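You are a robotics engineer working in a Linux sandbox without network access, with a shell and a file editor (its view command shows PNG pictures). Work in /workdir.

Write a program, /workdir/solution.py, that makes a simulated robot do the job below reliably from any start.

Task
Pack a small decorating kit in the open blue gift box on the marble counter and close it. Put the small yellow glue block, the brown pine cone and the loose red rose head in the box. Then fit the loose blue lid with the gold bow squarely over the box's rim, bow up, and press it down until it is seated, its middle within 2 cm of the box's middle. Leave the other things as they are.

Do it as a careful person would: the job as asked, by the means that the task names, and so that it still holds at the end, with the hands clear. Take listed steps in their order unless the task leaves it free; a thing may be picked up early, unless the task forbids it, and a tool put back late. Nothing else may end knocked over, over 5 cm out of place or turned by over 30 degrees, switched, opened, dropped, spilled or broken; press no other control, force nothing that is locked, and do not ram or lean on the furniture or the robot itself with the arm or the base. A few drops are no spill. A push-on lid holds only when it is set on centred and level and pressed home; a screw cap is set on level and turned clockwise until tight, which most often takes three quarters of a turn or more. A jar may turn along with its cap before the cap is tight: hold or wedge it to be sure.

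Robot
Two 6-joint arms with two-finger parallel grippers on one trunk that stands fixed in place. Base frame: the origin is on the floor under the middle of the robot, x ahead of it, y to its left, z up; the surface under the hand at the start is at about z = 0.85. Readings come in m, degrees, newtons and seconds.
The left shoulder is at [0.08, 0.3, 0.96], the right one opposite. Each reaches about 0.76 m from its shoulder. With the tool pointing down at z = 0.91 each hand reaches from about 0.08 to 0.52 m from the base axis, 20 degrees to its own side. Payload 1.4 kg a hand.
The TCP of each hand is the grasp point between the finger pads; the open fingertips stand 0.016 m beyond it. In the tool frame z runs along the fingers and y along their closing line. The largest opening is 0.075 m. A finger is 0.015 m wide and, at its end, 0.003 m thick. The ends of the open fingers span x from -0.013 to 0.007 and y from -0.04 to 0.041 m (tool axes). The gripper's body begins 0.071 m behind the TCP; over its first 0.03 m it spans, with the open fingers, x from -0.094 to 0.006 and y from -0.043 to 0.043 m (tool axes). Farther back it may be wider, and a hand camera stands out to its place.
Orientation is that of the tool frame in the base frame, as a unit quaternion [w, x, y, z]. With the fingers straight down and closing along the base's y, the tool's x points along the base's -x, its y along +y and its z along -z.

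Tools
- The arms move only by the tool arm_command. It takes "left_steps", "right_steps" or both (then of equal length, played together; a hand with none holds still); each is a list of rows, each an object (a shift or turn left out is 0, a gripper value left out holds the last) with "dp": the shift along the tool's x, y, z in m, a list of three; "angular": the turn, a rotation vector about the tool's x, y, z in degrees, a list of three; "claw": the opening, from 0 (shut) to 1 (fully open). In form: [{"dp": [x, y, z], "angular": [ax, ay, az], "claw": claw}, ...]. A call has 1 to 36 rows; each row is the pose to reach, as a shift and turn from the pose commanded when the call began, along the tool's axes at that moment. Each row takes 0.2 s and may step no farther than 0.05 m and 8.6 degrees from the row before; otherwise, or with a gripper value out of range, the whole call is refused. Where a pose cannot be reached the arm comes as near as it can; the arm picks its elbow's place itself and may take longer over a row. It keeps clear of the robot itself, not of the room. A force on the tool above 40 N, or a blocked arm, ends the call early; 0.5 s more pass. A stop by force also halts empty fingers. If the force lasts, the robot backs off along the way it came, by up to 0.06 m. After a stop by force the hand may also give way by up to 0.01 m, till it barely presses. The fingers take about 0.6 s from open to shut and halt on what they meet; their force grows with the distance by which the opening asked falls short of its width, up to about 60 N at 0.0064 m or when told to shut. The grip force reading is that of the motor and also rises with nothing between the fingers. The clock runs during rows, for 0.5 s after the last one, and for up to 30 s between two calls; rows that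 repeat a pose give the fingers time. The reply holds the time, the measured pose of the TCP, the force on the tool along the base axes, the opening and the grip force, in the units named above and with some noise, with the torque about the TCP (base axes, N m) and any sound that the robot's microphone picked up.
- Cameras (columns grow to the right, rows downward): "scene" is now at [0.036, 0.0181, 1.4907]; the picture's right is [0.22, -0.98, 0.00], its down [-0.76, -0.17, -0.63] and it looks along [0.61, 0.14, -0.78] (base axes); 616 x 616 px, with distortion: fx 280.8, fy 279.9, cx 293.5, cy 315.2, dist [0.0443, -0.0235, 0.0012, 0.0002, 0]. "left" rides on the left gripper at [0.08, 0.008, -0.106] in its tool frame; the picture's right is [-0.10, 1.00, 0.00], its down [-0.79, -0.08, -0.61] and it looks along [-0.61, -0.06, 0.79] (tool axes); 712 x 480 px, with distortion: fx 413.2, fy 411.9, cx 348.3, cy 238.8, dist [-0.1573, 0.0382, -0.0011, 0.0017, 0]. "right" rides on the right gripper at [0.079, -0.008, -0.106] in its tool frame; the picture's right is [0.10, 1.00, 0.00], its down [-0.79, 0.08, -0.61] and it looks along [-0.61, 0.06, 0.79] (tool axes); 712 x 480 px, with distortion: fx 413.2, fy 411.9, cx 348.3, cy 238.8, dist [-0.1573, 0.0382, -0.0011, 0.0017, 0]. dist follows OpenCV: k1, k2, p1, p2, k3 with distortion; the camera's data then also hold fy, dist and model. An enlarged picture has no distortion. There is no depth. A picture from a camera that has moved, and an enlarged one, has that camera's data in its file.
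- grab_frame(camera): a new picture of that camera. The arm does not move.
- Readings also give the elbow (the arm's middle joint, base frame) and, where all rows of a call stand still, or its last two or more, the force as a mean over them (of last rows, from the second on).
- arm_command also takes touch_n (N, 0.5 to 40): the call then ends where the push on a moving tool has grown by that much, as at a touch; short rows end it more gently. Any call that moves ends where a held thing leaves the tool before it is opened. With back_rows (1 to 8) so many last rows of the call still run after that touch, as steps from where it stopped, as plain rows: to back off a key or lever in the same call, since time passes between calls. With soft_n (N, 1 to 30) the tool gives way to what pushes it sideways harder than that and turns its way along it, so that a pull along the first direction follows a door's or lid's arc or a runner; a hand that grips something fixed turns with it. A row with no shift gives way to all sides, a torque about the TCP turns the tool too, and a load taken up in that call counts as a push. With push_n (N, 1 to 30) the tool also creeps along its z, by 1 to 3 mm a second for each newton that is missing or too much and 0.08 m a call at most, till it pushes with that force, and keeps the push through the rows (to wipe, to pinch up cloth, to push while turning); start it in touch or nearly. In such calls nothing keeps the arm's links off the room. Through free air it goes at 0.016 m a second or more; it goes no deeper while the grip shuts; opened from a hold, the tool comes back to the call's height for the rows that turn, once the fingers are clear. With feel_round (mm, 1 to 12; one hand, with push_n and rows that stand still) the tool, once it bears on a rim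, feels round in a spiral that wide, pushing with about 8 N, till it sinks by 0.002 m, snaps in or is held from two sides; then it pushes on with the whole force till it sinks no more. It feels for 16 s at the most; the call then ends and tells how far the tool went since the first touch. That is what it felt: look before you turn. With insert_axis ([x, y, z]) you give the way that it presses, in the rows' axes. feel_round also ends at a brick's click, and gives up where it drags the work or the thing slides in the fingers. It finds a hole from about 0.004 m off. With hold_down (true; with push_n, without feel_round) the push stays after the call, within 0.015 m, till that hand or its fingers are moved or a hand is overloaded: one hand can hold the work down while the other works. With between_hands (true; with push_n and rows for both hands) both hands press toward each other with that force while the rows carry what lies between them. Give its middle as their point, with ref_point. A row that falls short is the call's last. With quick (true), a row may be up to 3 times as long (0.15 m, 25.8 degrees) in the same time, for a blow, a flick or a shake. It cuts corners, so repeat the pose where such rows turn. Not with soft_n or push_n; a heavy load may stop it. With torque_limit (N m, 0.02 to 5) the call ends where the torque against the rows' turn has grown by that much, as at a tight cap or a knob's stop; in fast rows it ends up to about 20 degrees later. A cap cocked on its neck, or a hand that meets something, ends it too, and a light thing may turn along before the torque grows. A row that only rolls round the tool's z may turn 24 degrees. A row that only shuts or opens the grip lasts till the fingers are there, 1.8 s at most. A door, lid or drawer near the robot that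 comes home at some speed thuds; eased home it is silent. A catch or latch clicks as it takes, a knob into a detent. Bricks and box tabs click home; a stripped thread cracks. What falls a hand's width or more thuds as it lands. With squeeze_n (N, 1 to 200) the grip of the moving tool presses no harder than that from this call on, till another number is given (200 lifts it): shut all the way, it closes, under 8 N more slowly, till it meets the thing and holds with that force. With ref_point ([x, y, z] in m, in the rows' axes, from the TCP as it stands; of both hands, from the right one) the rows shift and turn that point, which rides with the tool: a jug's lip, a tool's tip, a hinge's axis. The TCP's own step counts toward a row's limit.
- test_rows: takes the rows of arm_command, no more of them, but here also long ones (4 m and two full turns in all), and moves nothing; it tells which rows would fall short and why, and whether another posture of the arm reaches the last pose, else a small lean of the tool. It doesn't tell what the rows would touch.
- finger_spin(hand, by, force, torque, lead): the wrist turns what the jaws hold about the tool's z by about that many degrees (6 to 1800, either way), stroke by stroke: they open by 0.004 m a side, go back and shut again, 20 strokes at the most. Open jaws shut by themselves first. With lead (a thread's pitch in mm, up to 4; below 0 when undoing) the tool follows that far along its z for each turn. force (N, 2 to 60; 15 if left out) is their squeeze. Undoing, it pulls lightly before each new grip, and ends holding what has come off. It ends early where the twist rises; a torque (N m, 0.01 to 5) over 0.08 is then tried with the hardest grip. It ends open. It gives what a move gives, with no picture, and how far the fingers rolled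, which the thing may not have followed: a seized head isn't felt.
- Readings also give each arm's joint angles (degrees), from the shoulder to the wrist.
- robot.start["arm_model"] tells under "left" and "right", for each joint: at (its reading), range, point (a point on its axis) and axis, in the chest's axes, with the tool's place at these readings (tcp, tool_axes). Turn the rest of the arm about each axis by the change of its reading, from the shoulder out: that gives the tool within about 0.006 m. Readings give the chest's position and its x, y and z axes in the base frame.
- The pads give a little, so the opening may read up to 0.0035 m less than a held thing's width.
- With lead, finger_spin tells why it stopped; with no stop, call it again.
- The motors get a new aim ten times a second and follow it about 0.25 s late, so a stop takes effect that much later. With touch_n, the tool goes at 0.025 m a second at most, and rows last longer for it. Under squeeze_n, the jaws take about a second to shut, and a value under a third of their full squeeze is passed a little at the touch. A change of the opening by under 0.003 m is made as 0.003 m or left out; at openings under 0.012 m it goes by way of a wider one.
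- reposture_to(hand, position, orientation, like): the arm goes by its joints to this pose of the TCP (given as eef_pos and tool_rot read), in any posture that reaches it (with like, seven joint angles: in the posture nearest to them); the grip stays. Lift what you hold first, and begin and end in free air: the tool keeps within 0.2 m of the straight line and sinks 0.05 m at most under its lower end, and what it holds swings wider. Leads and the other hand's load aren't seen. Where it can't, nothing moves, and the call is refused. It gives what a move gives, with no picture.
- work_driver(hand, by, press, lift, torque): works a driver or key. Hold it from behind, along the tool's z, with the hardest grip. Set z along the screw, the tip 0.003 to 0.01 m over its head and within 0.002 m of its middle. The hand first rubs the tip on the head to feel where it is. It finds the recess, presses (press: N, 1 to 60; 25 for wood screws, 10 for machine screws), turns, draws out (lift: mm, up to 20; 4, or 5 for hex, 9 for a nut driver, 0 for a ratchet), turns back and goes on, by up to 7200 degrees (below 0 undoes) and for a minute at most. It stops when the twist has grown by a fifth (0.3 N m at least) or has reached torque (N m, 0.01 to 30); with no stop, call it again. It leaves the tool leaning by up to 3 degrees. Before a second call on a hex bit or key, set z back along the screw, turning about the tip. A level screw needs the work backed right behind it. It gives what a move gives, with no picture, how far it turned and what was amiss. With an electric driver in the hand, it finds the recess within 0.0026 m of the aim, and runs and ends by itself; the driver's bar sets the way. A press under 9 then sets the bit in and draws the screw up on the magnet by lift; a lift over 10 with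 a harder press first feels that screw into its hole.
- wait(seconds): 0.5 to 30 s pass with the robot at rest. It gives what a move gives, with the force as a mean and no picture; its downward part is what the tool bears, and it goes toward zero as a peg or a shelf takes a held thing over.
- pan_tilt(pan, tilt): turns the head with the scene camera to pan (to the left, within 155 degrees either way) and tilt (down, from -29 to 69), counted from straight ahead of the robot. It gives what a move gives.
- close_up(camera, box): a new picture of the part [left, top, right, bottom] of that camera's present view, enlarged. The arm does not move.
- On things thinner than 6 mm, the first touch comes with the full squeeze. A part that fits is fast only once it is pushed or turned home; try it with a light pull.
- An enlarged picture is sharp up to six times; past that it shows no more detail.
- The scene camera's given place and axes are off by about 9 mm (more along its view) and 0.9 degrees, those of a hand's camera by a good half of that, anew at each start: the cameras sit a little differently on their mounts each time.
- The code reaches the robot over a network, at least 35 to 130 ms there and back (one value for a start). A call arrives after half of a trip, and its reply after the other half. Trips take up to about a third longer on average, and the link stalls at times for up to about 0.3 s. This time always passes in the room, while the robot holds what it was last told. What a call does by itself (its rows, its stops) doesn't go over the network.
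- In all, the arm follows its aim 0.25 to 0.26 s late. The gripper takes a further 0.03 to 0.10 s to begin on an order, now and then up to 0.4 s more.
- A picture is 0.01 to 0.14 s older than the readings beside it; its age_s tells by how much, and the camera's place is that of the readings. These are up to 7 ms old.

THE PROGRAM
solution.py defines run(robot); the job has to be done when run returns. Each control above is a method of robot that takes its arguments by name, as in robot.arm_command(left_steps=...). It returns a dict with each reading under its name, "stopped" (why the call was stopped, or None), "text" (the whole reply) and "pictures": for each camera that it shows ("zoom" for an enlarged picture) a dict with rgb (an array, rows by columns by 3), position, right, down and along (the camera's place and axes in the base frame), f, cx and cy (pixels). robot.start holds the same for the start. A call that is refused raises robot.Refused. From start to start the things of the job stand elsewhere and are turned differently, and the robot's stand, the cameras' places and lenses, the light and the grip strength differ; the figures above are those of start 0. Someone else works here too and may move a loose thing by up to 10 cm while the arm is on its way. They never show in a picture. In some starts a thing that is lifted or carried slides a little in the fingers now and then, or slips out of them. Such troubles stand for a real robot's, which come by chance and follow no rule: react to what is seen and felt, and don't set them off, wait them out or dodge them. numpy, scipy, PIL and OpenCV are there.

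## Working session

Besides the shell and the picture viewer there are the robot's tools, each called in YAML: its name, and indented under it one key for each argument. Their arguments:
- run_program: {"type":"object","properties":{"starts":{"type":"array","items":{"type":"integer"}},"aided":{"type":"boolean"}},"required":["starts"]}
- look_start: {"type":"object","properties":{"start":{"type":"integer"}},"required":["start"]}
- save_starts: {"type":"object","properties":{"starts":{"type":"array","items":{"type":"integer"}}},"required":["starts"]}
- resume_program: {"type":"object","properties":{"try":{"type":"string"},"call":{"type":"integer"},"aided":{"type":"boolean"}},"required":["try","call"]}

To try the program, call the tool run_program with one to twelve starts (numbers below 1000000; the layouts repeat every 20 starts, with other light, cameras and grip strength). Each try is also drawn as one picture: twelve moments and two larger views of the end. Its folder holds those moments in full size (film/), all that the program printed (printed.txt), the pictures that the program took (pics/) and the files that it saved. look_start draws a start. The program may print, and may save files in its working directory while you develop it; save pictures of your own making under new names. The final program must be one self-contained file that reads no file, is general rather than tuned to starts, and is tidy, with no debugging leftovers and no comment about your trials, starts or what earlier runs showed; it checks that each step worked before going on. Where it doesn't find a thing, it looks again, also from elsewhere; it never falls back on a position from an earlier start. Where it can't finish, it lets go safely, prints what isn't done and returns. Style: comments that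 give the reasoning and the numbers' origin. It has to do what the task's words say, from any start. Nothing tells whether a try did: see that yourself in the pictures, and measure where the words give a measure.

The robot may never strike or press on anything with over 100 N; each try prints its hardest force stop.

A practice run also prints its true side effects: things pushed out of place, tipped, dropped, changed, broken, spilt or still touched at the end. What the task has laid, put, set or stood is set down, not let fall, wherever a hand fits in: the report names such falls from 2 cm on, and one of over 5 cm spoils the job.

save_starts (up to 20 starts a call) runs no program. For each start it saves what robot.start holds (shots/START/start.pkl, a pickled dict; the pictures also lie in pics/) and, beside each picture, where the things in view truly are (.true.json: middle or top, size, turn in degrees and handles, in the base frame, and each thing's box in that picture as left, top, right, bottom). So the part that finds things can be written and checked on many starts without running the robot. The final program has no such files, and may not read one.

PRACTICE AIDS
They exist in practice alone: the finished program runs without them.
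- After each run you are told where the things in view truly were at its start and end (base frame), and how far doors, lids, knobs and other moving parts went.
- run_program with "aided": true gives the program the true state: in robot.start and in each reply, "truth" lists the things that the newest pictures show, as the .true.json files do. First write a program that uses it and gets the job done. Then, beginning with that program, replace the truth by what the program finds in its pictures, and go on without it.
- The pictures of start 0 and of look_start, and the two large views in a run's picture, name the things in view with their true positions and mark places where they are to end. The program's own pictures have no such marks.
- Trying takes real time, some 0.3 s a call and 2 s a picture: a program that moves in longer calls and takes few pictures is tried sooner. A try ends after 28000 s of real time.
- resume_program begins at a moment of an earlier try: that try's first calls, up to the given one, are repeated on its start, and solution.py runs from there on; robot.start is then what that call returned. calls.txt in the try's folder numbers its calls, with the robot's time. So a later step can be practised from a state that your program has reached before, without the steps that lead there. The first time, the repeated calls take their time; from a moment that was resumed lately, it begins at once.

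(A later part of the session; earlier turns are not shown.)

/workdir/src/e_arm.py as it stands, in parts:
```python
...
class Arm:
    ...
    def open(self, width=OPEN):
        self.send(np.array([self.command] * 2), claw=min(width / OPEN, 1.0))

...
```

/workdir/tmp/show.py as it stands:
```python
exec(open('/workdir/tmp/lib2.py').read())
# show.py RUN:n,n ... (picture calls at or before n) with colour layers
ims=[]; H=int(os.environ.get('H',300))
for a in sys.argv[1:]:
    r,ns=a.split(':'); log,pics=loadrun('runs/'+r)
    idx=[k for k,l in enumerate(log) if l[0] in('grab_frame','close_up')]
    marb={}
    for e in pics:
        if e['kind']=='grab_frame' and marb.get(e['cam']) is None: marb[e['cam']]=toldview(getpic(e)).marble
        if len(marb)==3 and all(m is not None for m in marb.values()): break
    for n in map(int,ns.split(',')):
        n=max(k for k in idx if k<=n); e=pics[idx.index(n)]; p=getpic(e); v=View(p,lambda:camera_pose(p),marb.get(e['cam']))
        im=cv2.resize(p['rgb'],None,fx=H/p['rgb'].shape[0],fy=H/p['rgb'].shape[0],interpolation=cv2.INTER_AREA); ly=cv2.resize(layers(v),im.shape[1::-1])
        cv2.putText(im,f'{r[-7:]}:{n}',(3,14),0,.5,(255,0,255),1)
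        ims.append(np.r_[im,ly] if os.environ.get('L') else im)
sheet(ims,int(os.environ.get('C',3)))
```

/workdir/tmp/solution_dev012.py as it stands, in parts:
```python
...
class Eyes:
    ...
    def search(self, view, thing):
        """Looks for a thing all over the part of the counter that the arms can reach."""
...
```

run_program:
  starts: [4,7,17,25,26,29,30,32]
  aided: true

```text
start 4: the program ran to its end; ended at 399 s after 167 calls; force stops 0; side effects: none; picture: runs/016_start4/film.png
truly, at the start (base frame, m): glue block middle [0.418, -0.082, 0.861], turned -52.0 degrees; gift box middle [0.482, 0.073, 0.898], turned 36.0 degrees; pine cone middle [0.539, -0.125, 0.878], turned 107.0 degrees; rose head middle [0.607, -0.204, 0.867], turned 18.0 degrees; box lid middle [0.48, 0.363, 0.876], turned -116.0 degrees; fern bunch middle [0.57, -0.532, 0.894], turned -90.0 degrees; dye pail middle [0.529, -0.687, 0.925], turned -90.0 degrees; rose petal middle [0.672, 0.503, 0.852], turned -100.0 degrees; fallen leaf middle [0.689, 0.107, 0.852], turned -90.0 degrees
truly, at the end (base frame, m): gift box middle [0.492, 0.07, 0.898], turned 36.0 degrees; box lid middle [0.492, 0.071, 0.947], turned 126.0 degrees; rose petal middle [0.416, -0.563, 0.851], turned 110.0 degrees; fern bunch middle [0.57, -0.532, 0.894], turned -90.0 degrees; dye pail middle [0.529, -0.687, 0.925], turned -90.0 degrees; bouquet in orange paper middle [0.126, -0.812, 1.093], turned -90.0 degrees; rose petal middle [0.672, 0.503, 0.852], turned -100.0 degrees
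truly, parts that move: blue tape dispenser roll turns from 0 (shut) to 360 (open) degrees: -0 at the start, -0 to -0 on the way, -0 at the end; blue small tape dispenser roll turns from 0 (shut) to 360 (open) degrees: -0 at the start, -0 to -0 on the way, -0 at the end
Mishap: the glue block is not seen where it was.
The kit is packed and the box is closed.

start 7: the program ran to its end; ended at 634 s after 257 calls; force stops 0; side effects: none; picture: runs/016_start7/film.png
truly, at the start (base frame, m): glue block middle [0.426, -0.257, 0.861], turned 108.0 degrees; gift box middle [0.513, 0.001, 0.898], turned -15.0 degrees; pine cone middle [0.463, -0.16, 0.878], turned 138.0 degrees; rose head middle [0.559, -0.213, 0.867], turned -25.0 degrees; box lid middle [0.607, 0.201, 0.876], turned -98.0 degrees; fallen leaf middle [0.689, 0.057, 0.852], turned -90.0 degrees; fern bunch middle [0.57, -0.582, 0.894], turned -90.0 degrees; fallen leaf middle [0.74, 0.035, 0.852], turned -40.0 degrees
truly, at the end (base frame, m): gift box middle [0.521, -0.005, 0.898], turned -15.0 degrees; box lid middle [0.52, -0.005, 0.947], turned -15.0 degrees; rose petal middle [0.416, -0.613, 0.851], turned 110.0 degrees; fern bunch middle [0.57, -0.582, 0.894], turned -90.0 degrees; dye pail middle [0.529, -0.737, 0.925], turned -90.0 degrees; rose petal middle [0.672, 0.453, 0.852], turned -100.0 degrees
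truly, parts that move: blue tape dispenser roll turns from 0 (shut) to 360 (open) degrees: -0 at the start, -0 to -0 on the way, -0 at the end; blue small tape dispenser roll turns from 0 (shut) to 360 (open) degrees: -0 at the start, -0 to -0 on the way, -0 at the end
Mishap: the right arm stopped in row 8 (right hand): the held thing left the tool.
Mishap: the right arm stopped in row 7 (right hand): the held thing left the tool.
Mishap: the right arm stopped in row 9 (right hand): the held thing left the tool.
Mishap: the right arm stopped in row 12 (right hand): the held thing left the tool.
Mishap: the right arm stopped in row 7 (right hand): the held thing left the tool.
The kit is packed and the box is closed.

start 17: the program ran to its end; ended at 565 s after 246 calls; force stops 0; side effects: none; picture: runs/016_start17/film.png
truly, at the start (base frame, m): glue block middle [0.504, -0.196, 0.861], turned 50.0 degrees; gift box middle [0.642, -0.047, 0.898], turned 94.0 degrees; pine cone middle [0.652, -0.165, 0.878], turned -126.0 degrees; rose head middle [0.617, -0.241, 0.867], turned 69.0 degrees; box lid middle [0.639, 0.144, 0.876], turned 166.0 degrees; fern bunch middle [0.62, -0.582, 0.894], turned -90.0 degrees; fallen leaf middle [0.739, 0.057, 0.852], turned -90.0 degrees
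truly, at the end (base frame, m): gift box middle [0.646, -0.047, 0.898], turned 95.0 degrees; box lid middle [0.646, -0.048, 0.947], turned -175.0 degrees; rose petal middle [0.466, -0.613, 0.851], turned 110.0 degrees; fern bunch middle [0.62, -0.582, 0.894], turned -90.0 degrees; bouquet in orange paper middle [0.176, -0.862, 1.093], turned -90.0 degrees; dye pail middle [0.579, -0.737, 0.925], turned -90.0 degrees
truly, parts that move: blue small tape dispenser roll turns from 0 (shut) to 360 (open) degrees: -0 at the start, -0 to -0 on the way, -0 at the end; blue tape dispenser roll turns from 0 (shut) to 360 (open) degrees: -0 at the start, -0 to -0 on the way, -0 at the end
Mishap: the hand does not get down into the box.
Mishap: the hand does not get down into the box.
Mishap: the hand does not get down into the box.
Mishap: the lid is not seen where it was.
The kit is packed and the box is closed.

start 25: the program ran to its end; ended at 382 s after 161 calls; force stops 0; side effects: none; picture: runs/016_start25/film.png
truly, at the start (base frame, m): glue block middle [0.372, -0.147, 0.861], turned 164.0 degrees; gift box middle [0.55, 0.035, 0.898], turned -8.0 degrees; pine cone middle [0.554, -0.168, 0.878], turned -7.0 degrees; rose head middle [0.465, -0.1, 0.867], turned 134.0 degrees; box lid middle [0.469, 0.336, 0.876], turned 87.0 degrees; fern bunch middle [0.52, -0.532, 0.894], turned -90.0 degrees; fallen leaf middle [0.691, -0.009, 0.852], turned 60.0 degrees
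truly, at the end (base frame, m): gift box middle [0.561, 0.02, 0.898], turned -7.0 degrees; box lid middle [0.561, 0.018, 0.947], turned -7.0 degrees; rose petal middle [0.366, -0.563, 0.851], turned 110.0 degrees; fern bunch middle [0.52, -0.532, 0.894], turned -90.0 degrees; dye pail middle [0.479, -0.687, 0.925], turned -90.0 degrees; rose petal middle [0.622, 0.503, 0.852], turned -100.0 degrees
truly, parts that move: blue small tape dispenser roll turns from 0 (shut) to 360 (open) degrees: -0 at the start, -0 to -0 on the way, -0 at the end; blue tape dispenser roll turns from 0 (shut) to 360 (open) degrees: -0 at the start, -0 to -0 on the way, -0 at the end
The kit is packed and the box is closed.

start 26: the program ran to its end; ended at 453 s after 200 calls; force stops 0; side effects: none; picture: runs/016_start26/film.png
truly, at the start (base frame, m): glue block middle [0.54, -0.125, 0.861], turned -68.0 degrees; gift box middle [0.457, 0.101, 0.898], turned -119.0 degrees; pine cone middle [0.58, -0.192, 0.878], turned -79.0 degrees; rose head middle [0.397, -0.078, 0.867], turned -38.0 degrees; box lid middle [0.568, 0.289, 0.876], turned 176.0 degrees; fern bunch middle [0.52, -0.532, 0.894], turned -90.0 degrees; rose petal middle [0.622, 0.503, 0.852], turned -100.0 degrees; fallen leaf middle [0.639, 0.107, 0.852], turned -90.0 degrees; fallen leaf middle [0.69, 0.085, 0.852], turned -40.0 degrees; tape dispenser middle [0.804, 0.278, 0.893], turned -86.0 degrees; blue tape dispenser roll middle [0.806, 0.255, 0.921], turned to -0.0 degrees (shut 0.0, open 360.0); fallen leaf middle [0.691, -0.009, 0.852], turned 60.0 degrees; rose petal middle [0.763, 0.066, 0.851], turned -30.0 degrees
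truly, at the end (base frame, m): gift box middle [0.504, 0.057, 0.898], turned -118.0 degrees; box lid middle [0.505, 0.056, 0.947], turned 152.0 degrees; rose petal middle [0.366, -0.563, 0.851], turned 110.0 degrees; fern bunch middle [0.52, -0.532, 0.894], turned -90.0 degrees; dye pail middle [0.479, -0.687, 0.925], turned -90.0 degrees; rose petal middle [0.622, 0.503, 0.852], turned -100.0 degrees
truly, parts that move: blue tape dispenser roll turns from 0 (shut) to 360 (open) degrees: -0 at the start, -0 to -0 on the way, -0 at the end; blue small tape dispenser roll turns from 0 (shut) to 360 (open) degrees: -0 at the start, -0 to -0 on the way, -0 at the end
Mishap: the gift box is not seen where it was.
Mishap: the gift box is not seen where it was.
Mishap: the gift box has moved.
The kit is packed and the box is closed.

start 29: the program ran to its end; ended at 475 s after 203 calls; force stops 0; side effects: none; picture: runs/016_start29/film.png
truly, at the start (base frame, m): glue block middle [0.504, -0.216, 0.861], turned -85.0 degrees; gift box middle [0.554, -0.068, 0.898], turned -84.0 degrees; pine cone middle [0.589, -0.219, 0.878], turned -135.0 degrees; rose head middle [0.427, -0.156, 0.867], turned -157.0 degrees; box lid middle [0.474, 0.282, 0.876], turned 65.0 degrees; fern bunch middle [0.52, -0.582, 0.894], turned -90.0 degrees; fallen leaf middle [0.639, 0.057, 0.852], turned -90.0 degrees; fallen leaf middle [0.69, 0.035, 0.852], turned -40.0 degrees
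truly, at the end (base frame, m): glue block middle [0.587, -0.051, 0.865], turned -86.0 degrees; gift box middle [0.554, -0.068, 0.898], turned -84.0 degrees; pine cone middle [0.533, -0.054, 0.882], turned -129.0 degrees; box lid middle [0.474, 0.282, 0.876], turned 65.0 degrees; rose petal middle [0.366, -0.613, 0.851], turned 110.0 degrees; fern bunch middle [0.52, -0.582, 0.894], turned -90.0 degrees; dye pail middle [0.479, -0.737, 0.925], turned -90.0 degrees; rose petal middle [0.622, 0.453, 0.852], turned -100.0 degrees
truly, parts that move: blue small tape dispenser roll turns from 0 (shut) to 360 (open) degrees: -0 at the start, -0 to -0 on the way, -0 at the end; blue tape dispenser roll turns from 0 (shut) to 360 (open) degrees: -0 at the start, -0 to -0 on the way, -0 at the end
Mishap: the right arm stopped in row 8 (right hand): the held thing left the tool.
Mishap: the lid is not seen where it was.
Mishap: the lid is not seen where it was.
Mishap: the lid is not seen where it was.
Mishap: the lid is not seen where it was.
Mishap: the lid is not seen where it was.
Mishap: the lid is not seen where it was.
Mishap: the lid is not seen where it was.
Mishap: the lid is not seen where it was.
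Mishap: the lid is not seen where it was.
Mishap: the lid is not seen where it was.
Mishap: the lid is not seen where it was.
Mishap: the lid is not seen where it was.
Not done: the lid is not seated on the box.

start 30: the program ran to its end; ended at 345 s after 154 calls; force stops 0; side effects: none; picture: runs/016_start30/film.png
truly, at the start (base frame, m): glue block middle [0.423, -0.195, 0.861], turned -144.0 degrees; gift box middle [0.502, -0.032, 0.898], turned 140.0 degrees; pine cone middle [0.534, -0.184, 0.878], turned 37.0 degrees; rose head middle [0.479, -0.261, 0.867], turned -89.0 degrees; box lid middle [0.583, 0.167, 0.876], turned -78.0 degrees; fern bunch middle [0.57, -0.582, 0.894], turned -90.0 degrees; fallen leaf middle [0.689, 0.057, 0.852], turned -90.0 degrees; fallen leaf middle [0.741, -0.059, 0.852], turned 60.0 degrees; fallen leaf middle [0.74, 0.035, 0.852], turned -40.0 degrees
truly, at the end (base frame, m): gift box middle [0.517, -0.036, 0.898], turned 140.0 degrees; box lid middle [0.516, -0.035, 0.947], turned -40.0 degrees; rose petal middle [0.416, -0.613, 0.851], turned 110.0 degrees; fern bunch middle [0.57, -0.582, 0.894], turned -90.0 degrees; dye pail middle [0.529, -0.737, 0.925], turned -90.0 degrees; rose petal middle [0.672, 0.453, 0.852], turned -100.0 degrees
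truly, parts that move: blue tape dispenser roll turns from 0 (shut) to 360 (open) degrees: -0 at the start, -0 to -0 on the way, -0 at the end; blue small tape dispenser roll turns from 0 (shut) to 360 (open) degrees: -0 at the start, -0 to -0 on the way, -0 at the end
The kit is packed and the box is closed.

start 32: the program ran to its end; ended at 416 s after 181 calls; force stops 0; side effects: rose head broken; picture: runs/016_start32/film.png
truly, at the start (base frame, m): glue block middle [0.583, -0.135, 0.861], turned -83.0 degrees; gift box middle [0.541, 0.027, 0.898], turned -57.0 degrees; pine cone middle [0.665, -0.242, 0.878], turned -101.0 degrees; rose head middle [0.599, -0.206, 0.867], turned 170.0 degrees; box lid middle [0.635, 0.279, 0.876], turned -54.0 degrees; fern bunch middle [0.62, -0.582, 0.894], turned -90.0 degrees; fallen leaf middle [0.739, 0.057, 0.852], turned -90.0 degrees
truly, at the end (base frame, m): gift box middle [0.551, 0.023, 0.898], turned -57.0 degrees; box lid middle [0.55, 0.023, 0.947], turned -57.0 degrees; rose petal middle [0.466, -0.613, 0.851], turned 110.0 degrees; fern bunch middle [0.62, -0.582, 0.894], turned -90.0 degrees; dye pail middle [0.579, -0.737, 0.925], turned -90.0 degrees; bouquet in orange paper middle [0.176, -0.862, 1.093], turned -90.0 degrees
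truly, parts that move: blue tape dispenser roll turns from 0 (shut) to 360 (open) degrees: -0 at the start, -0 to -0 on the way, -0 at the end; blue small tape dispenser roll turns from 0 (shut) to 360 (open) degrees: -0 at the start, -0 to -0 on the way, -0 at the end
Mishap: the right arm stopped in row 4 (right hand): the held thing left the tool.
The kit is packed and the box is closed.
```

```bash
cd /workdir; cat tmp/pl.sh; cat tmp/t22.py; grep -n -A28 "PICK rose" runs/016_start32/log.txt | grep -v "match\|TRUE" | cut -c1-190 | head -70
```

```text
#!/bin/bash
# brief log of a run: pl.sh 012_start7 [from] [to]
f=/workdir/runs/$1/log.txt; [ -f $f ] || f=/workdir/runs/$1/printed.txt
grep -v "  fit \|  match \|  saw \|stops so far: [0-9]*'\]$" $f | awk -v a=${2:-0} -v b=${3:-9999} '{ if (match($0,/^\[ *[0-9]+/)) {n=substr($0,2,RLENGTH-1)+0}; if (n>=a && n<=b) print }' | cut -c1-${W:-170}
import pickle,sys
log=pickle.load(open(f'runs/{sys.argv[1]}/log.pkl','rb')); h=sys.argv[4] if len(sys.argv)>4 else 'right'
for k in range(int(sys.argv[2]),int(sys.argv[3])+1):
    n,kw,r=log[k]
    if n=='arm_command':
        rows=kw.get(h+'_steps') or []
        print(k,'t',r['t'],len(rows),'rows claw',rows and rows[0].get('claw'),{a:b for a,b in kw.items() if 'steps' not in a},r[h+'_eef_pos'],'w',r[h+'_width'],'g',r[h+'_gripper_force'],'F',r[h+'_force'],r.get('heard'),(r['stopped'] or '')[:60])
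    else: print(k,n,kw.get('camera'))
259:[108 sz] PICK rose head Rose right cost 2.1 7.8 width 71 tilt 38
262-[111 sz]   saw rose head [ 600.6 -203.5  850. ] 0.0 moved [-0.  0.  0.] miss [-0.  0.  0.]
265-[111 sz]   saw rose head [ 600.6 -203.4  850. ] 0.0 moved [-0.   0.1  0. ] miss [-0.1  0.   0. ]
271-[114 sz]   saw rose head [ 600.8 -203.3  850. ] 0.0 moved [0.2 0.1 0. ] miss [-0.3 -0.4  0. ]
273-[115 sz]   err [ 1.7 -0.3  0.9 -0.3  3.6  2.3]
274-[115 sz]   err [ 1.7 -0.3  0.9 -0.3  3.6  2.3]
275-[118 sz]   width 24.1 5.9
278-[121 sz]   saw rose head [ 601.4 -205.2  975. ] -0.0 moved [ 0.2 -0.5  0.5] miss [ 0.2 -0.1  0. ]
280-[121 sz] DROP rose head cost 6.4 uv [ 14.4 -37.9] turn/tip/bank [-24.1   6.1   2.6] fall 9 tilt 44
283-[124 sz]   fit gift box 0.88 82
284-[124 sz]   saw gift box [544.9  28.6 850. ] 34.1 moved [ 0. -0.  0.] miss [ 0.1  0.3  0.4  0.2 -0.2  0.3]
287-[124 sz]   fit gift box 0.82 73
```

```bash
cd /workdir && grep -B14 -m2 "MISHAP the lid" runs/016_start29/log.txt | cut -c1-170; grep "LID plans" runs/016_start29/log.txt | head -2
```

```text
[131 sz]   match gift box Box 0.015 0.53 0.92 [-0.  0.]
[131 sz]   match gift box Box 0.11 0.53 0.92 [-0.  0.]
[131 sz]   fit gift box 0.89 103
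[131 sz]   saw gift box [554.5 -71.9 850. ] 5.1 moved [ 0. -0.  0.] miss [-0.1 -0.1 -0.  -0.2 -0.1 -0.2]
[131 sz]   match gift box Box 0.015 0.82 0.99 [5.1 0.6]
[131 sz]   match gift box Box 0.11 0.82 0.99 [5.1 0.6]
[131 sz]   fit gift box 0.79 133
[131 sz]   saw gift box [553.8 -71.5 850. ] 5.2 moved [-0.7  0.4  0. ] miss [ 0.  -0.1  0.  -0.2  0.5 -0.3]
[131 sz]     TRUE gift box ([0.554, -0.068, 0.898], -84.0, 0, [0.85, 0.947]) est-true [-0.2 -3.5  0.3]
[131 sz] LID plans [(np.float64(2.2), 'left', array([60.5,  1.5, -0.2]), False), (np.float64(5.6), 'right', array([ 63. ,   1.1, -16.7]), False)]
[135 sz]   match lid Lid 0.015 0.0 0.0 [0. 0.]
[135 sz]   match lid Lid 0.11 0.0 0.0 [0. 0.]
[135 sz]   fit lid 0.0 0
[135 sz]     TRUE lid ([0.474, 0.282, 0.876], 65.0, 0, [0.85, 0.902]) est-true [  1.2  -2.4 -11.2]
[135 sz] MISHAP the lid is not seen where it was
[137 sz]   match lid Lid 0.015 0.47 0.5 [-0.   4.5]
[137 sz]   match lid Lid 0.11 0.47 0.5 [-0.   4.5]
[137 sz]   fit lid 1.0 50
[137 sz]   saw lid [475.2 279.6 850. ] -25.6 moved [-0. -0.  0.] miss [ 0.4  0.6 -0.   0.5  0.6 -0.1]
[138 sz]   match gift box Box 0.015 0.55 1.0 [0. 0.]
[138 sz]   match gift box Box 0.11 0.55 1.0 [0. 0.]
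[138 sz]   fit gift box 0.93 174
[138 sz]   saw gift box [553.8 -71.5 850. ] 5.2 moved [ 0. -0.  0.] miss [-0.2  0.1  0.1  0.1 -0.2  0. ]
[138 sz] LID plans [(np.float64(2.2), 'left', array([60.5,  1.2, -0.2]), False), (np.float64(5.6), 'right', array([ 63. ,   0.6, -16.7]), False)]
[141 sz]   match lid Lid 0.015 0.0 0.0 [0. 0.]
[141 sz]   match lid Lid 0.11 0.0 0.0 [0. 0.]
[141 sz]   fit lid 0.0 0
[141 sz]     TRUE lid ([0.474, 0.282, 0.876], 65.0, 0, [0.85, 0.902]) est-true [  1.2  -2.4 -11.2]
[141 sz] MISHAP the lid is not seen where it was
[125 sz] LID plans [(np.float64(3.0), 'left', array([62.5,  1.2, -1.8]), False), (np.float64(5.8), 'right', array([ 63. ,   0.9, -16.8]), False)]
[131 sz] LID plans [(np.float64(2.2), 'left', array([60.5,  1.5, -0.2]), False), (np.float64(5.6), 'right', array([ 63. ,   1.1, -16.7]), False)]
```

```bash
cd /workdir && python tmp/t22.py 016_start32 115 135 | cut -c1-220; H=300 C=4 python tmp/show.py 016_start29:134,135 016_start32:113,120
```

```text
115 t 295.6 10 rows claw None {} [0.5902, -0.2062, 0.8689] w 0.0706 g 0.1 F [-5.6, -2.9, -0.1] None 
116 t 299.9 3 rows claw 0.0 {'squeeze_n': 2.0} [0.5916, -0.2065, 0.8692] w 0.0273 g 7.4 F [-4.6, -0.8, 0.3] None 
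117 t 301.6 3 rows claw 0.0 {'squeeze_n': 2.0} [0.5917, -0.2066, 0.8693] w 0.0238 g 5.9 F [-4.6, -1.8, 0.5] None 
118 t 302.8 3 rows claw 0.0 {'squeeze_n': 2.0} [0.5918, -0.2066, 0.8693] w 0.0241 g 5.9 F [-4.0, -1.6, -0.2] None 
119 t 306.8 15 rows claw None {} [0.5938, -0.2055, 0.9934] w 0.0241 g 6.1 F [-6.0, -3.2, -2.5] None 
120 grab_frame right
121 close_up scene
122 t 314.8 13 rows claw None {} [0.5319, -0.0072, 1.0056] w 0.0241 g 6.2 F [0.5, -0.8, -0.6] None 
123 grab_frame right
124 close_up scene
125 t 317.6 8 rows claw None {} [0.5437, -0.0036, 0.9612] w 0.0241 g 5.7 F [-0.9, 0.1, 0.4] None 
126 t 319.8 8 rows claw None {} [0.5548, 0.0039, 0.9247] w 0.0241 g 5.8 F [-2.4, -1.4, 1.0] None 
127 t 321.4 5 rows claw None {} [0.5588, 0.0028, 0.9068] w 0.0241 g 5.5 F [-0.5, -0.6, 1.0] None 
128 t 323.0 5 rows claw None {} [0.5626, 0.0014, 0.8917] w 0.0241 g 5.8 F [-0.8, -0.1, 2.4] None 
129 t 324.4 4 rows claw None {} [0.569, -0.0007, 0.8824] w 0.0241 g 6.0 F [-4.5, -2.6, -0.3] None 
130 close_up scene
131 t 326.1 2 rows claw 0.45466666666666666 {} [0.5684, 0.0, 0.8827] w 0.0342 g 0.0 F [-1.4, 0.0, -0.4] None 
132 t 330.5 19 rows claw None {} [0.5338, -0.0064, 1.0072] w 0.0342 g 0.0 F [-0.9, -1.3, -1.5] None 
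133 t 331.7 2 rows claw 1.0 {} [0.5332, -0.0068, 1.0091] w 0.0747 g 0.1 F [2.4, 0.7, -0.4] None 
134 grab_frame right
135 close_up scene
```

View /workdir/tmp/m.png

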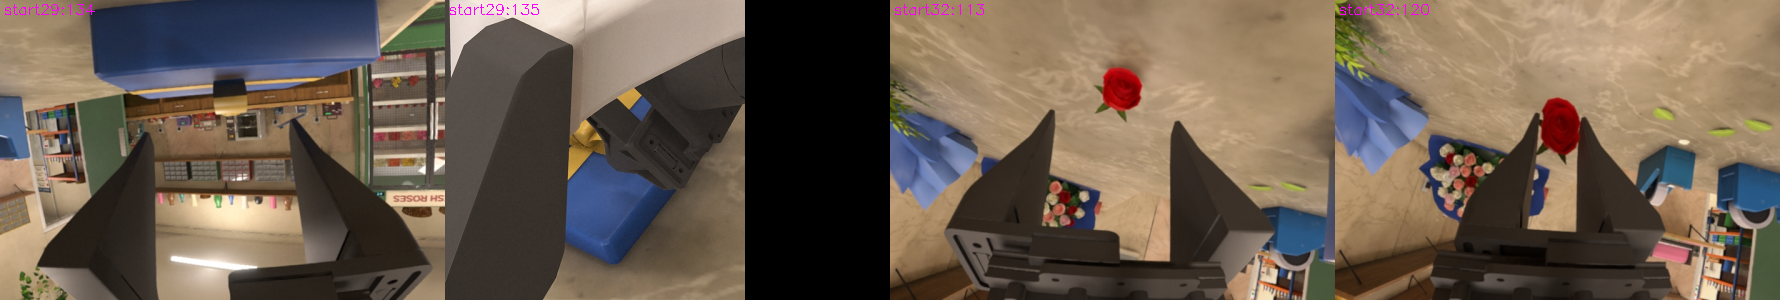

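```bash
cd /workdir && cat > tmp/t38.py <<'EOF'
import pickle,glob,re,os
# all rose shuts: widths and forces
for d in sorted(glob.glob('/workdir/runs/01[2-9]*')+glob.glob('/workdir/runs/0[2-9]*')):
    if not os.path.exists(d+'/log.pkl'): continue
    log=pickle.load(open(d+'/log.pkl','rb')); out=[]; prev=None; yaw=None
    for k,(n,kw,r) in enumerate(log):
        if n=='arm_command' and kw.get('squeeze_n',99)<5:
            h='right' if 'right_steps' in kw else 'left'
            out.append('%s%.1f/%.1f'%('' if prev==k-1 else '| %d(%g,%s) '%(k,kw['squeeze_n'],h[0]),r[h+'_width']*1000,r[h+'_gripper_force'])); prev=k
    if out: print(d[14:],' '.join(out))
EOF
python tmp/t38.py
```

```text
012_start11 | 85(4,r) 26.2/5.7 26.2/5.5
012_start14 | 109(4,r) 32.5/2.7 32.5/2.8
012_start15 | 103(4,r) 23.6/11.3 20.8/8.5 20.8/7.9
012_start17 | 85(4,r) 30.2/4.1 30.2/4.2
012_start2 | 86(4,r) 29.9/3.8 29.9/3.5
012_start7 | 130(4,r) 35.6/6.1 35.3/4.8
012_start8 | 153(4,r) 26.0/4.2 26.7/6.8
015_start0 | 136(2,r) 33.4/4.4 33.4/4.6
015_start15 | 156(2,r) 32.8/1.5 32.8/1.4 | 165(2,r) 0.0/18.8 0.0/18.4
015_start17 | 125(2,r) 35.2/1.2 35.2/1.6
015_start7 | 108(2,r) 31.4/4.3 31.4/4.6
015_start8 | 112(2,r) 34.7/3.8 34.7/4.0
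016_start17 | 103(2,r) 30.8/4.0 30.8/4.1 | 116(2,r) 30.8/4.4 | 127(2,r) 30.8/3.7
016_start25 | 89(2,r) 32.4/1.6 32.5/2.4
016_start26 | 128(2,r) 29.2/4.6 29.2/4.3
016_start29 | 97(2,r) 31.7/3.8 31.7/3.9 | 107(2,r) 0.8/0.0 0.8/0.0
016_start30 | 93(2,r) 31.7/4.5 31.7/5.1
016_start32 | 116(2,r) 27.3/7.4 23.8/5.9 24.1/5.9
016_start4 | 105(2,r) 22.6/3.6 22.6/2.7
016_start7 | 172(2,r) 30.2/0.8 30.2/1.5 | 175(2,r) 0.0/23.4 0.0/24.8 | 190(2,r) 31.9/4.8 31.9/4.8
```

```bash
cd /workdir && cp solution.py tmp/sol016.py && cat > solution.py <<'EOF'
def run(robot):
    print(sorted(k for k in robot.start if not k.startswith(("left","right"))), list(robot.start.get("pictures",{})))
    out=[]
    for w in (48,45,42,39,36,33,30,27,24):
        r=robot.arm_command(right_steps=[{"claw":w/75},{}],squeeze_n=2.0)
        out.append("%d:%.1f/%.1f"%(w,r["right_width"]*1000,r["right_gripper_force"]))
    print(*out)
EOF
```

```text
(no output)
```

resume_program:
  try: "016_start32"
  call: 115

```text
start 32: the program ran to its end; ended at 308 s after 9 calls; force stops 0; side effects: rose head is still touched; picture: runs/017_start32/film.png
truly, at the start (base frame, m): glue block middle [0.583, -0.135, 0.861], turned -83.0 degrees; gift box middle [0.541, 0.027, 0.898], turned -57.0 degrees; pine cone middle [0.665, -0.242, 0.878], turned -101.0 degrees; rose head middle [0.599, -0.206, 0.867], turned 170.0 degrees; box lid middle [0.635, 0.279, 0.876], turned -54.0 degrees; fern bunch middle [0.62, -0.582, 0.894], turned -90.0 degrees; fallen leaf middle [0.739, 0.057, 0.852], turned -90.0 degrees
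truly, at the end (base frame, m): glue block middle [0.558, 0.052, 0.865], turned -55.0 degrees; gift box middle [0.541, 0.027, 0.898], turned -57.0 degrees; pine cone middle [0.515, 0.007, 0.882], turned -93.0 degrees; rose head middle [0.601, -0.205, 0.868], turned 178.0 degrees; box lid middle [0.635, 0.279, 0.876], turned -54.0 degrees; fallen leaf middle [0.791, -0.059, 0.852], turned 60.0 degrees; fallen leaf middle [0.739, 0.057, 0.852], turned -90.0 degrees; fallen leaf middle [0.79, 0.035, 0.852], turned -40.0 degrees; rose petal middle [0.863, 0.016, 0.851], turned -30.0 degrees; fern bunch middle [0.62, -0.582, 0.894], turned -90.0 degrees
truly, parts that move: blue tape dispenser roll turns from 0 (shut) to 360 (open) degrees: -0 at the start, -0 to -0 on the way, -0 at the end; blue small tape dispenser roll turns from 0 (shut) to 360 (open) degrees: -0 at the start, -0 to -0 on the way, -0 at the end
['arm_model', 'chest axes', 'chest position', 'head pan, tilt', 'pictures', 'stopped', 't', 'text'] []
48:48.8/0.0 45:44.7/0.0 42:40.6/0.0 39:39.8/0.1 36:35.7/0.1 33:31.9/0.9 30:30.3/0.4 27:26.0/5.0 24:26.0/5.8
```

resume_program:
  try: "016_start4"
  call: 104

```text
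start 4: the program ran to its end; ended at 280 s after 9 calls; force stops 0; side effects: rose head is still touched; picture: runs/018_start4/film.png
truly, at the start (base frame, m): glue block middle [0.418, -0.082, 0.861], turned -52.0 degrees; gift box middle [0.482, 0.073, 0.898], turned 36.0 degrees; pine cone middle [0.539, -0.125, 0.878], turned 107.0 degrees; rose head middle [0.607, -0.204, 0.867], turned 18.0 degrees; box lid middle [0.48, 0.363, 0.876], turned -116.0 degrees; fern bunch middle [0.57, -0.532, 0.894], turned -90.0 degrees; dye pail middle [0.529, -0.687, 0.925], turned -90.0 degrees; rose petal middle [0.672, 0.503, 0.852], turned -100.0 degrees; fallen leaf middle [0.689, 0.107, 0.852], turned -90.0 degrees
truly, at the end (base frame, m): glue block middle [0.513, 0.084, 0.865], turned -52.0 degrees; gift box middle [0.482, 0.073, 0.898], turned 36.0 degrees; pine cone middle [0.472, 0.053, 0.882], turned 118.0 degrees; rose head middle [0.611, -0.204, 0.867], turned 20.0 degrees; box lid middle [0.48, 0.363, 0.876], turned -116.0 degrees; fallen leaf middle [0.741, -0.009, 0.852], turned 60.0 degrees; fallen leaf middle [0.74, 0.085, 0.852], turned -40.0 degrees; fern bunch middle [0.57, -0.532, 0.894], turned -90.0 degrees; fallen leaf middle [0.689, 0.107, 0.852], turned -90.0 degrees; rose petal middle [0.813, 0.066, 0.851], turned -30.0 degrees; rose petal middle [0.416, -0.563, 0.851], turned 110.0 degrees; small tape dispenser middle [0.925, 0.085, 0.889], turned 2.0 degrees; rose petal middle [0.672, 0.503, 0.852], turned -100.0 degrees; blue small tape dispenser roll middle [0.946, 0.085, 0.914], turned to -0.0 degrees (shut 0.0, open 360.0)
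truly, parts that move: blue tape dispenser roll turns from 0 (shut) to 360 (open) degrees: -0 at the start, -0 to -0 on the way, -0 at the end; blue small tape dispenser roll turns from 0 (shut) to 360 (open) degrees: -0 at the start, -0 to -0 on the way, -0 at the end
['arm_model', 'chest axes', 'chest position', 'head pan, tilt', 'pictures', 'stopped', 't', 'text'] []
48:47.0/0.0 45:42.9/0.1 42:42.0/0.0 39:38.0/0.1 36:36.0/0.0 33:31.0/0.1 30:30.2/0.0 27:27.3/1.0 24:23.5/1.7
```

```bash
cd /workdir && cp tmp/sol016.py solution.py; f(){ grep -B$3 -m$4 "MISHAP $2" runs/016_start$1/log.txt | grep -v "^--" | cut -c1-150; }; f 26 "the gift" 9 3; echo; f 4 "the glue" 11 1; echo; f 17 "the lid" 8 1
```

```text
[ 33 sz]     TRUE glue block ([0.541, -0.126, 0.984], -67.0, 0, [0.973, 0.995]) est-true [-1.5 -2.7  1.1]
[ 33 sz] DROP glue block cost 3.2 uv [15.6 33.8] turn/tip/bank [16.6  5.5 -5.5] fall 4 tilt 34
[ 36 sz]   match gift box Box 0.015 0.0 0.0 [0. 0.]
[ 36 sz]   match gift box Box 0.11 0.43 0.67 [ 40.4 -42.7]
[ 36 sz]   fit gift box 0.0 0
[ 36 sz]   match gift box Box 0.015 0.0 0.0 [-11.9 -13.8]
[ 36 sz]   match gift box Box 0.11 0.0 0.0 [-164.1  264.6]
[ 36 sz]   fit gift box 0.0 0
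[ 36 sz]     TRUE gift box ([0.499, 0.062, 0.899], -118.0, 0, [0.85, 0.947]) est-true [-41.9  36.7  -0.7]
[ 36 sz] MISHAP the gift box is not seen where it was
[ 39 sz]     TRUE glue block ([0.479, 0.117, 0.993], -31.0, 16, [0.975, 1.011]) est-true [-2.3 -4.6  4.6]
[ 39 sz] DROP glue block cost 3.4 uv [17.5 31.2] turn/tip/bank [17.1  4.3 -7.4] fall 4 tilt 34
[ 42 sz]   match gift box Box 0.015 0.0 0.0 [0. 0.]
[ 42 sz]   match gift box Box 0.11 0.4 0.63 [ 40.4 -42.7]
[ 42 sz]   fit gift box 0.0 0
[ 42 sz]   match gift box Box 0.015 0.0 0.0 [  8.2 -20.4]
[ 42 sz]   match gift box Box 0.11 0.0 0.0 [ 37.8 -51.7]
[ 42 sz]   fit gift box 0.0 0
[ 42 sz]     TRUE gift box ([0.499, 0.062, 0.899], -118.0, 0, [0.85, 0.947]) est-true [-41.9  36.7  -0.7]
[ 42 sz] MISHAP the gift box is not seen where it was
[ 48 sz]   match gift box Box 0.11 0.45 0.72 [ 40.4 -42.8]
[ 48 sz]   fit gift box 0.89 71
[ 48 sz]   MOVED gift box [ 42.2 -39.3  -0.5] [-29.1 136.4 -93.1  -7.6  -9.4  -7.6]
[ 48 sz]   saw gift box [499.2  59.5 850. ] -28.1 moved [ 42.1 -39.2   0. ] miss [-0.2  0.   0.1  0.5 -0.5  0. ]
[ 48 sz]   match gift box Box 0.015 0.01 0.04 [ 1.6 -6.6]
[ 48 sz]   match gift box Box 0.11 0.0 0.0 [-67.9 -34.9]
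[ 48 sz]   fit gift box 0.72 55
[ 48 sz]   saw gift box [499.   59.7 850. ] -28.2 moved [-0.2  0.2  0. ] miss [-0.   0.   0.  -0.2  0.1  0. ]
[ 48 sz]     TRUE gift box ([0.499, 0.062, 0.899], -118.0, 0, [0.85, 0.947]) est-true [ 0.  -2.3 -0.7]
[ 48 sz] MISHAP the gift box has moved

[ 21 sz]     TRUE gift box ([0.482, 0.073, 0.898], 36.0, 0, [0.85, 0.947]) est-true [ 7.8 -1.7  0.3]
[ 21 sz] PICK glue block Glue right cost 0.7 3.6 width 75 tilt 28
[ 24 sz]   match glue block Glue 0.015 0.3 0.35 [-0.  0.]
[ 24 sz]   match glue block Glue 0.11 0.3 0.35 [-0.  0.]
[ 24 sz]   match glue block GlueOnEdge 0.015 0.31 0.49 [-9.3  7.5]
[ 24 sz]   match glue block GlueOnEdge 0.11 0.31 0.49 [-9.3  7.5]
[ 24 sz]   match glue block Glue 0.015 0.19 0.95 [-1.6 -2.6]
[ 24 sz]   match glue block Glue 0.11 0.19 0.95 [-1.6 -2.6]
[ 24 sz]   match glue block GlueOnEdge 0.015 0.17 0.83 [-15.1 -12.8]
[ 24 sz]   match glue block GlueOnEdge 0.11 0.17 0.83 [-15.1 -12.8]
[ 24 sz]     TRUE glue block ([0.418, -0.082, 0.861], -52.0, 0, [0.85, 0.872]) est-true [ 6.4 -1.7 -0. ]
[ 24 sz] MISHAP the glue block is not seen where it was

[186 sz] LID plans [(np.float64(152.6), 'left', array([63. ,  0.4, -0. ]), False), (np.float64(1.8), 'right', array([53.8,  0.4, -0. ]), False)]
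[189 sz]   match lid Lid 0.015 0.08 0.26 [39.8 13.3]
[189 sz]   match lid Lid 0.11 0.37 0.54 [77.4 58.9]
[189 sz]   fit lid 0.0 0
[189 sz]   match lid Lid 0.015 0.0 0.0 [0. 0.]
[189 sz]   match lid Lid 0.11 0.0 0.0 [-113.2  -37.5]
[189 sz]   fit lid 0.34 48
[189 sz]     TRUE lid ([0.635, 0.196, 0.876], -156.0, 0, [0.85, 0.902]) est-true [-84.9 -54.8 -11.2]
[189 sz] MISHAP the lid is not seen where it was
```

```bash
cd /workdir && W=150 tmp/pl.sh 016_start17 100 150 | grep -v "TRUE\|search"; echo; grep "LOST\|PICK\|width\|MISHAP" runs/016_start7/log.txt | cut -c1-110
```

```text
[102 sz]   err [-0.8 -0.5 -1.1  4.2  4.1 -1.9]
[102 sz]   err [-0.8 -0.5 -1.1  4.2  4.1 -1.9]
[104 sz]   width 30.8 4.1
[107 sz] DROP rose head cost 10.3 uv [-11.5  -4.1] turn/tip/bank [-14.2  -7.5  -0.4] fall 10 tilt 39
[111 sz]   err [ 0.1  0.9 -1.8 -2.4  4.7  0.7]
[112 sz]   err [ 0.   0.4 -0.4 -2.1 -0.5  4.1] [-9.1, -3.4, -1.1] 30.8
[113 sz]   err [-1.2  0.3 -2.7  1.4  5.6 -0.7] [-5.2, -2.8, 0.0] 30.8
[114 sz]   err [-2.3 -0.5 -6.4 -3.8 11.8 -0.4] [3.2, 0.6, 1.7] 30.8
[115 sz]   err [ -5.7  -1.2 -18.1 -14.   36.5   4. ] [-7.3, -3.7, 1.1] 30.8
[115 sz] MISHAP the hand does not get down into the box
[119 sz] DROP rose head cost 19.2 uv [-21.5  18.6] turn/tip/bank [ -9.2 -12.2  11.2] fall 11 tilt 38
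[123 sz]   err [ 1.6  0.3 -7.4 -4.1 10.6  2.9]
[124 sz]   err [  3.3  -0.    5.7   5.9 -11.    3.1] [-4.6, -0.9, 0.2] 30.8
[125 sz]   err [-0.5 -0.2 -1.1 -5.4  8.8 -2.6] [-7.3, -2.9, -1.4] 30.8
[126 sz]   err [ -1.3   0.9 -10.7  -5.3  12.8   0.2] [-4.3, -1.1, 1.7] 30.8
[126 sz] MISHAP the hand does not get down into the box
[130 sz] DROP rose head cost 18.2 uv [-14.3 -17.8] turn/tip/bank [-19.7  -8.1  -7.1] fall 13 tilt 38
[133 sz]   MOVED gift box [-0.5 -1.5  0.2] [ 0.3  4.9  0.5 -0.3 -0.3 -6.1]
[134 sz]   err [ 0.7  0.   0.4  1.9 -2.6 -3.2]
[135 sz]   err [ 1.9  0.5 -0.9 -1.8  0.6 -0. ] [-6.0, -3.0, -0.4] 30.8
[136 sz]   err [ 1.4  0.5  0.2 -0.2 -0.6  2.6] [-3.6, -0.2, 0.2] 30.8
[137 sz]   err [-0.8 -0.2 -3.8  0.1  4.5 -4.3] [-3.4, -0.9, 0.3] 30.8
[138 sz]   err [-3.7 -1.1 -7.6 -9.5 21.9  2. ] [1.3, 0.5, 3.1] 30.8
[145 sz]   MOVED gift box [-6.  -3.7 -0. ] [ 3.2 13.3 13.3 -0.6  0.3 -1.2]

[ 14 sz] PICK glue block Glue right cost 0.6 3.4 width 74 tilt 27
[ 20 sz] PICK glue block Glue right cost 0.6 3.4 width 74 tilt 27
[ 29 sz]   width 40.3 6.9
[ 50 sz] PICK pine cone Cone right cost 0.2 2.3 width 74 tilt 19
[ 59 sz]   width 36.4 11.8
[ 60 sz] MISHAP the right arm stopped in row 8 (right hand): the held thing left the tool
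[ 62 sz] LOST pine cone [ 490.9 -159.4  938.5]
[ 67 sz] PICK pine cone Cone right cost 0.2 2.4 width 75 tilt 23
[ 76 sz]   width 36.4 15.4
[ 77 sz] MISHAP the right arm stopped in row 7 (right hand): the held thing left the tool
[ 79 sz] LOST pine cone [ 494.2 -157.2  926.5]
[ 84 sz] PICK pine cone Cone right cost 0.2 2.4 width 74 tilt 22
[ 93 sz]   width 35.8 13.5
[ 94 sz] MISHAP the right arm stopped in row 9 (right hand): the held thing left the tool
[ 96 sz] LOST pine cone [ 506.5 -159.4  958.4]
[101 sz] PICK pine cone Cone right cost 0.2 2.4 width 74 tilt 20
[110 sz]   width 36.1 12.5
[111 sz] MISHAP the right arm stopped in row 12 (right hand): the held thing left the tool
[113 sz] LOST pine cone [ 511.9 -162.4  984. ]
[118 sz] PICK pine cone LyingCone right cost 0.2 2.5 width 75 tilt 25
[127 sz]   width 35.0 12.1
[161 l] PICK rose head Rose right cost 0.3 1.1 width 72 tilt 15
[173 sz]   width 30.2 1.5
[174 sz] MISHAP the right arm stopped in row 7 (right hand): the held thing left the tool
[176 sz] LOST rose head [ 556.1 -225.5  913.9]
[181 sz] PICK rose head Rose right cost 0.2 1.0 width 73 tilt 13
[191 sz]   width 31.9 4.8
[232 sz]   width 17.1 40.8
```

```bash
cd /workdir && cat > tmp/grips.py <<'EOF'
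import re,glob,sys
for f in sorted(glob.glob(f'/workdir/runs/{sys.argv[1]}*/log.txt')):
    out=[]
    for l in open(f):
        if m:=re.search(r'PICK (\w+) \w+ (\w+) (\w).*tilt (\d+)',l): cur=f'{m[2]}(t{m[4]})'
        elif 'LID plans' in l: cur='Lid'
        elif m:=re.search(r'  width ([\d.]+) ([\d.]+)',l): out.append(f'{cur} {m[1]}/{float(m[2]):.0f}')
        elif m:=re.search(r'LOST .*\[.* ([\d.]+) *\]',l): out[-1]+=f' LOST@{float(m[1])-850:.0f}'
    print(f[14:-8],'; '.join(o for o in out if len(sys.argv)<3 or sys.argv[2] in o))
EOF
python tmp/grips.py '01[56]'; python tmp/t22.py 016_start7 57 61 | cut -c1-200;  python tmp/t22.py 016_start7 109 112 | cut -c1-200; H=300 C=4 python tmp/show.py 016_start7:55,63,114,129 016_start4:23,24 016_start17:109,110
```

```text
015_start0 Glue(t26) 39.7/10; LyingCone(t24) 36.8/12; Rose(t10) 33.4/5; Lid 15.2/47 LOST@119; Lid 16.9/42
015_start15 Glue(t35) 39.8/12 LOST@84; Glue(t36) 39.6/13; LyingCone(t33) 35.2/10; Rose(t48) 32.8/1 LOST@122; Lid 16.6/43 LOST@62; Lid 16.6/42
015_start17 Glue(t37) 39.6/13; Rose(t35) 35.2/2
015_start4 Glue(t36) 40.0/10; Cone(t27) 38.0/8; Rose(t38) 22.6/3; Lid 16.8/55
015_start7 Glue(t27) 39.8/10 LOST@66; Glue(t27) 39.8/11; LyingCone(t15) 38.1/12; Rose(t20) 31.4/5; Lid 17.1/42; Lid 16.8/43; Lid 16.8/42 LOST@253
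015_start8 Glue(t36) 40.3/7; Cone(t41) 34.5/14 LOST@79; LyingCone(t36) 38.4/11; Rose(t21) 34.7/4; Lid 16.8/47; Lid 16.8/48
016_start17 Glue(t40) 39.8/13; Cone(t46) 35.2/10; Rose(t46) 30.8/4; Lid 16.8/51; Lid 16.6/51; Lid 16.6/51
016_start25 Glue(t36) 39.8/9; Cone(t28) 36.4/6; Rose(t29) 32.5/2; Lid 16.8/41
016_start26 Glue(t27) 39.8/10; Glue(t36) 39.6/10; Cone(t26) 37.6/10; Rose(t37) 29.2/4; Lid 15.2/54
016_start29 Glue(t27) 39.8/12; Cone(t18) 39.5/11; Rose(t18) 31.7/4 LOST@69
016_start30 Glue(t27) 39.8/11; Cone(t15) 38.2/11; Rose(t31) 31.7/5; Lid 17.0/47
016_start32 Glue(t37) 40.0/10; Cone(t38) 35.4/11 LOST@53; Cone(t34) 37.9/10; Rose(t38) 24.1/6; Lid 16.9/50
016_start4 Glue(t27) 39.7/10; Cone(t22) 37.1/6; Rose(t38) 22.6/3; Lid 15.1/55
016_start7 Glue(t27) 40.3/7; Cone(t19) 36.4/12 LOST@88; Cone(t23) 36.4/15 LOST@76; Cone(t22) 35.8/14 LOST@108; Cone(t20) 36.1/12 LOST@134; LyingCone(t25) 35.0/12; Rose(t15) 30.2/2 LOST@64; Rose(t13) 31.9/5; Lid 17.1/41
57 t 153.3 9 rows claw None {} [0.4611, -0.1619, 0.8754] w 0.075 g 0.1 F [-1.2, 0.0, 1.6] None 
58 t 157.5 3 rows claw 0.0 {'squeeze_n': 10.0} [0.461, -0.1623, 0.8736] w 0.0364 g 11.5 F [-2.6, 0.5, 0.9] None 
59 t 158.7 3 rows claw 0.0 {'squeeze_n': 10.0} [0.461, -0.1623, 0.8737] w 0.0364 g 11.8 F [-1.2, 0.6, 0.6] None 
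60 t 161.7 16 rows claw None {} [0.4806, -0.155, 0.9344] w 0.0165 g 0.0 F [5.6, 1.7, 1.1] None stopped in row 8 (right hand): the held thing left the tool;
61 t 162.9 3 rows claw 0.0 {'squeeze_n': 10.0} [0.4807, -0.1555, 0.9342] w 0.0 g 23.7 F [-0.1, 0.9, 0.5] None 
109 t 289.9 3 rows claw 0.0 {'squeeze_n': 10.0} [0.4652, -0.1593, 0.8749] w 0.0361 g 12.5 F [-1.2, 0.6, 1.9] None 
110 t 291.2 3 rows claw 0.0 {'squeeze_n': 10.0} [0.4652, -0.1593, 0.8749] w 0.0361 g 12.5 F [-0.5, 0.0, 1.4] None 
111 t 295.2 16 rows claw None {} [0.5006, -0.156, 0.9816] w 0.0162 g 0.1 F [6.0, 2.4, 2.3] None stopped in row 12 (right hand): the held thing left the tool
112 t 296.4 3 rows claw 0.0 {'squeeze_n': 10.0} [0.5005, -0.1567, 0.9812] w 0.0 g 28.4 F [0.5, 1.5, 1.3] None 
```

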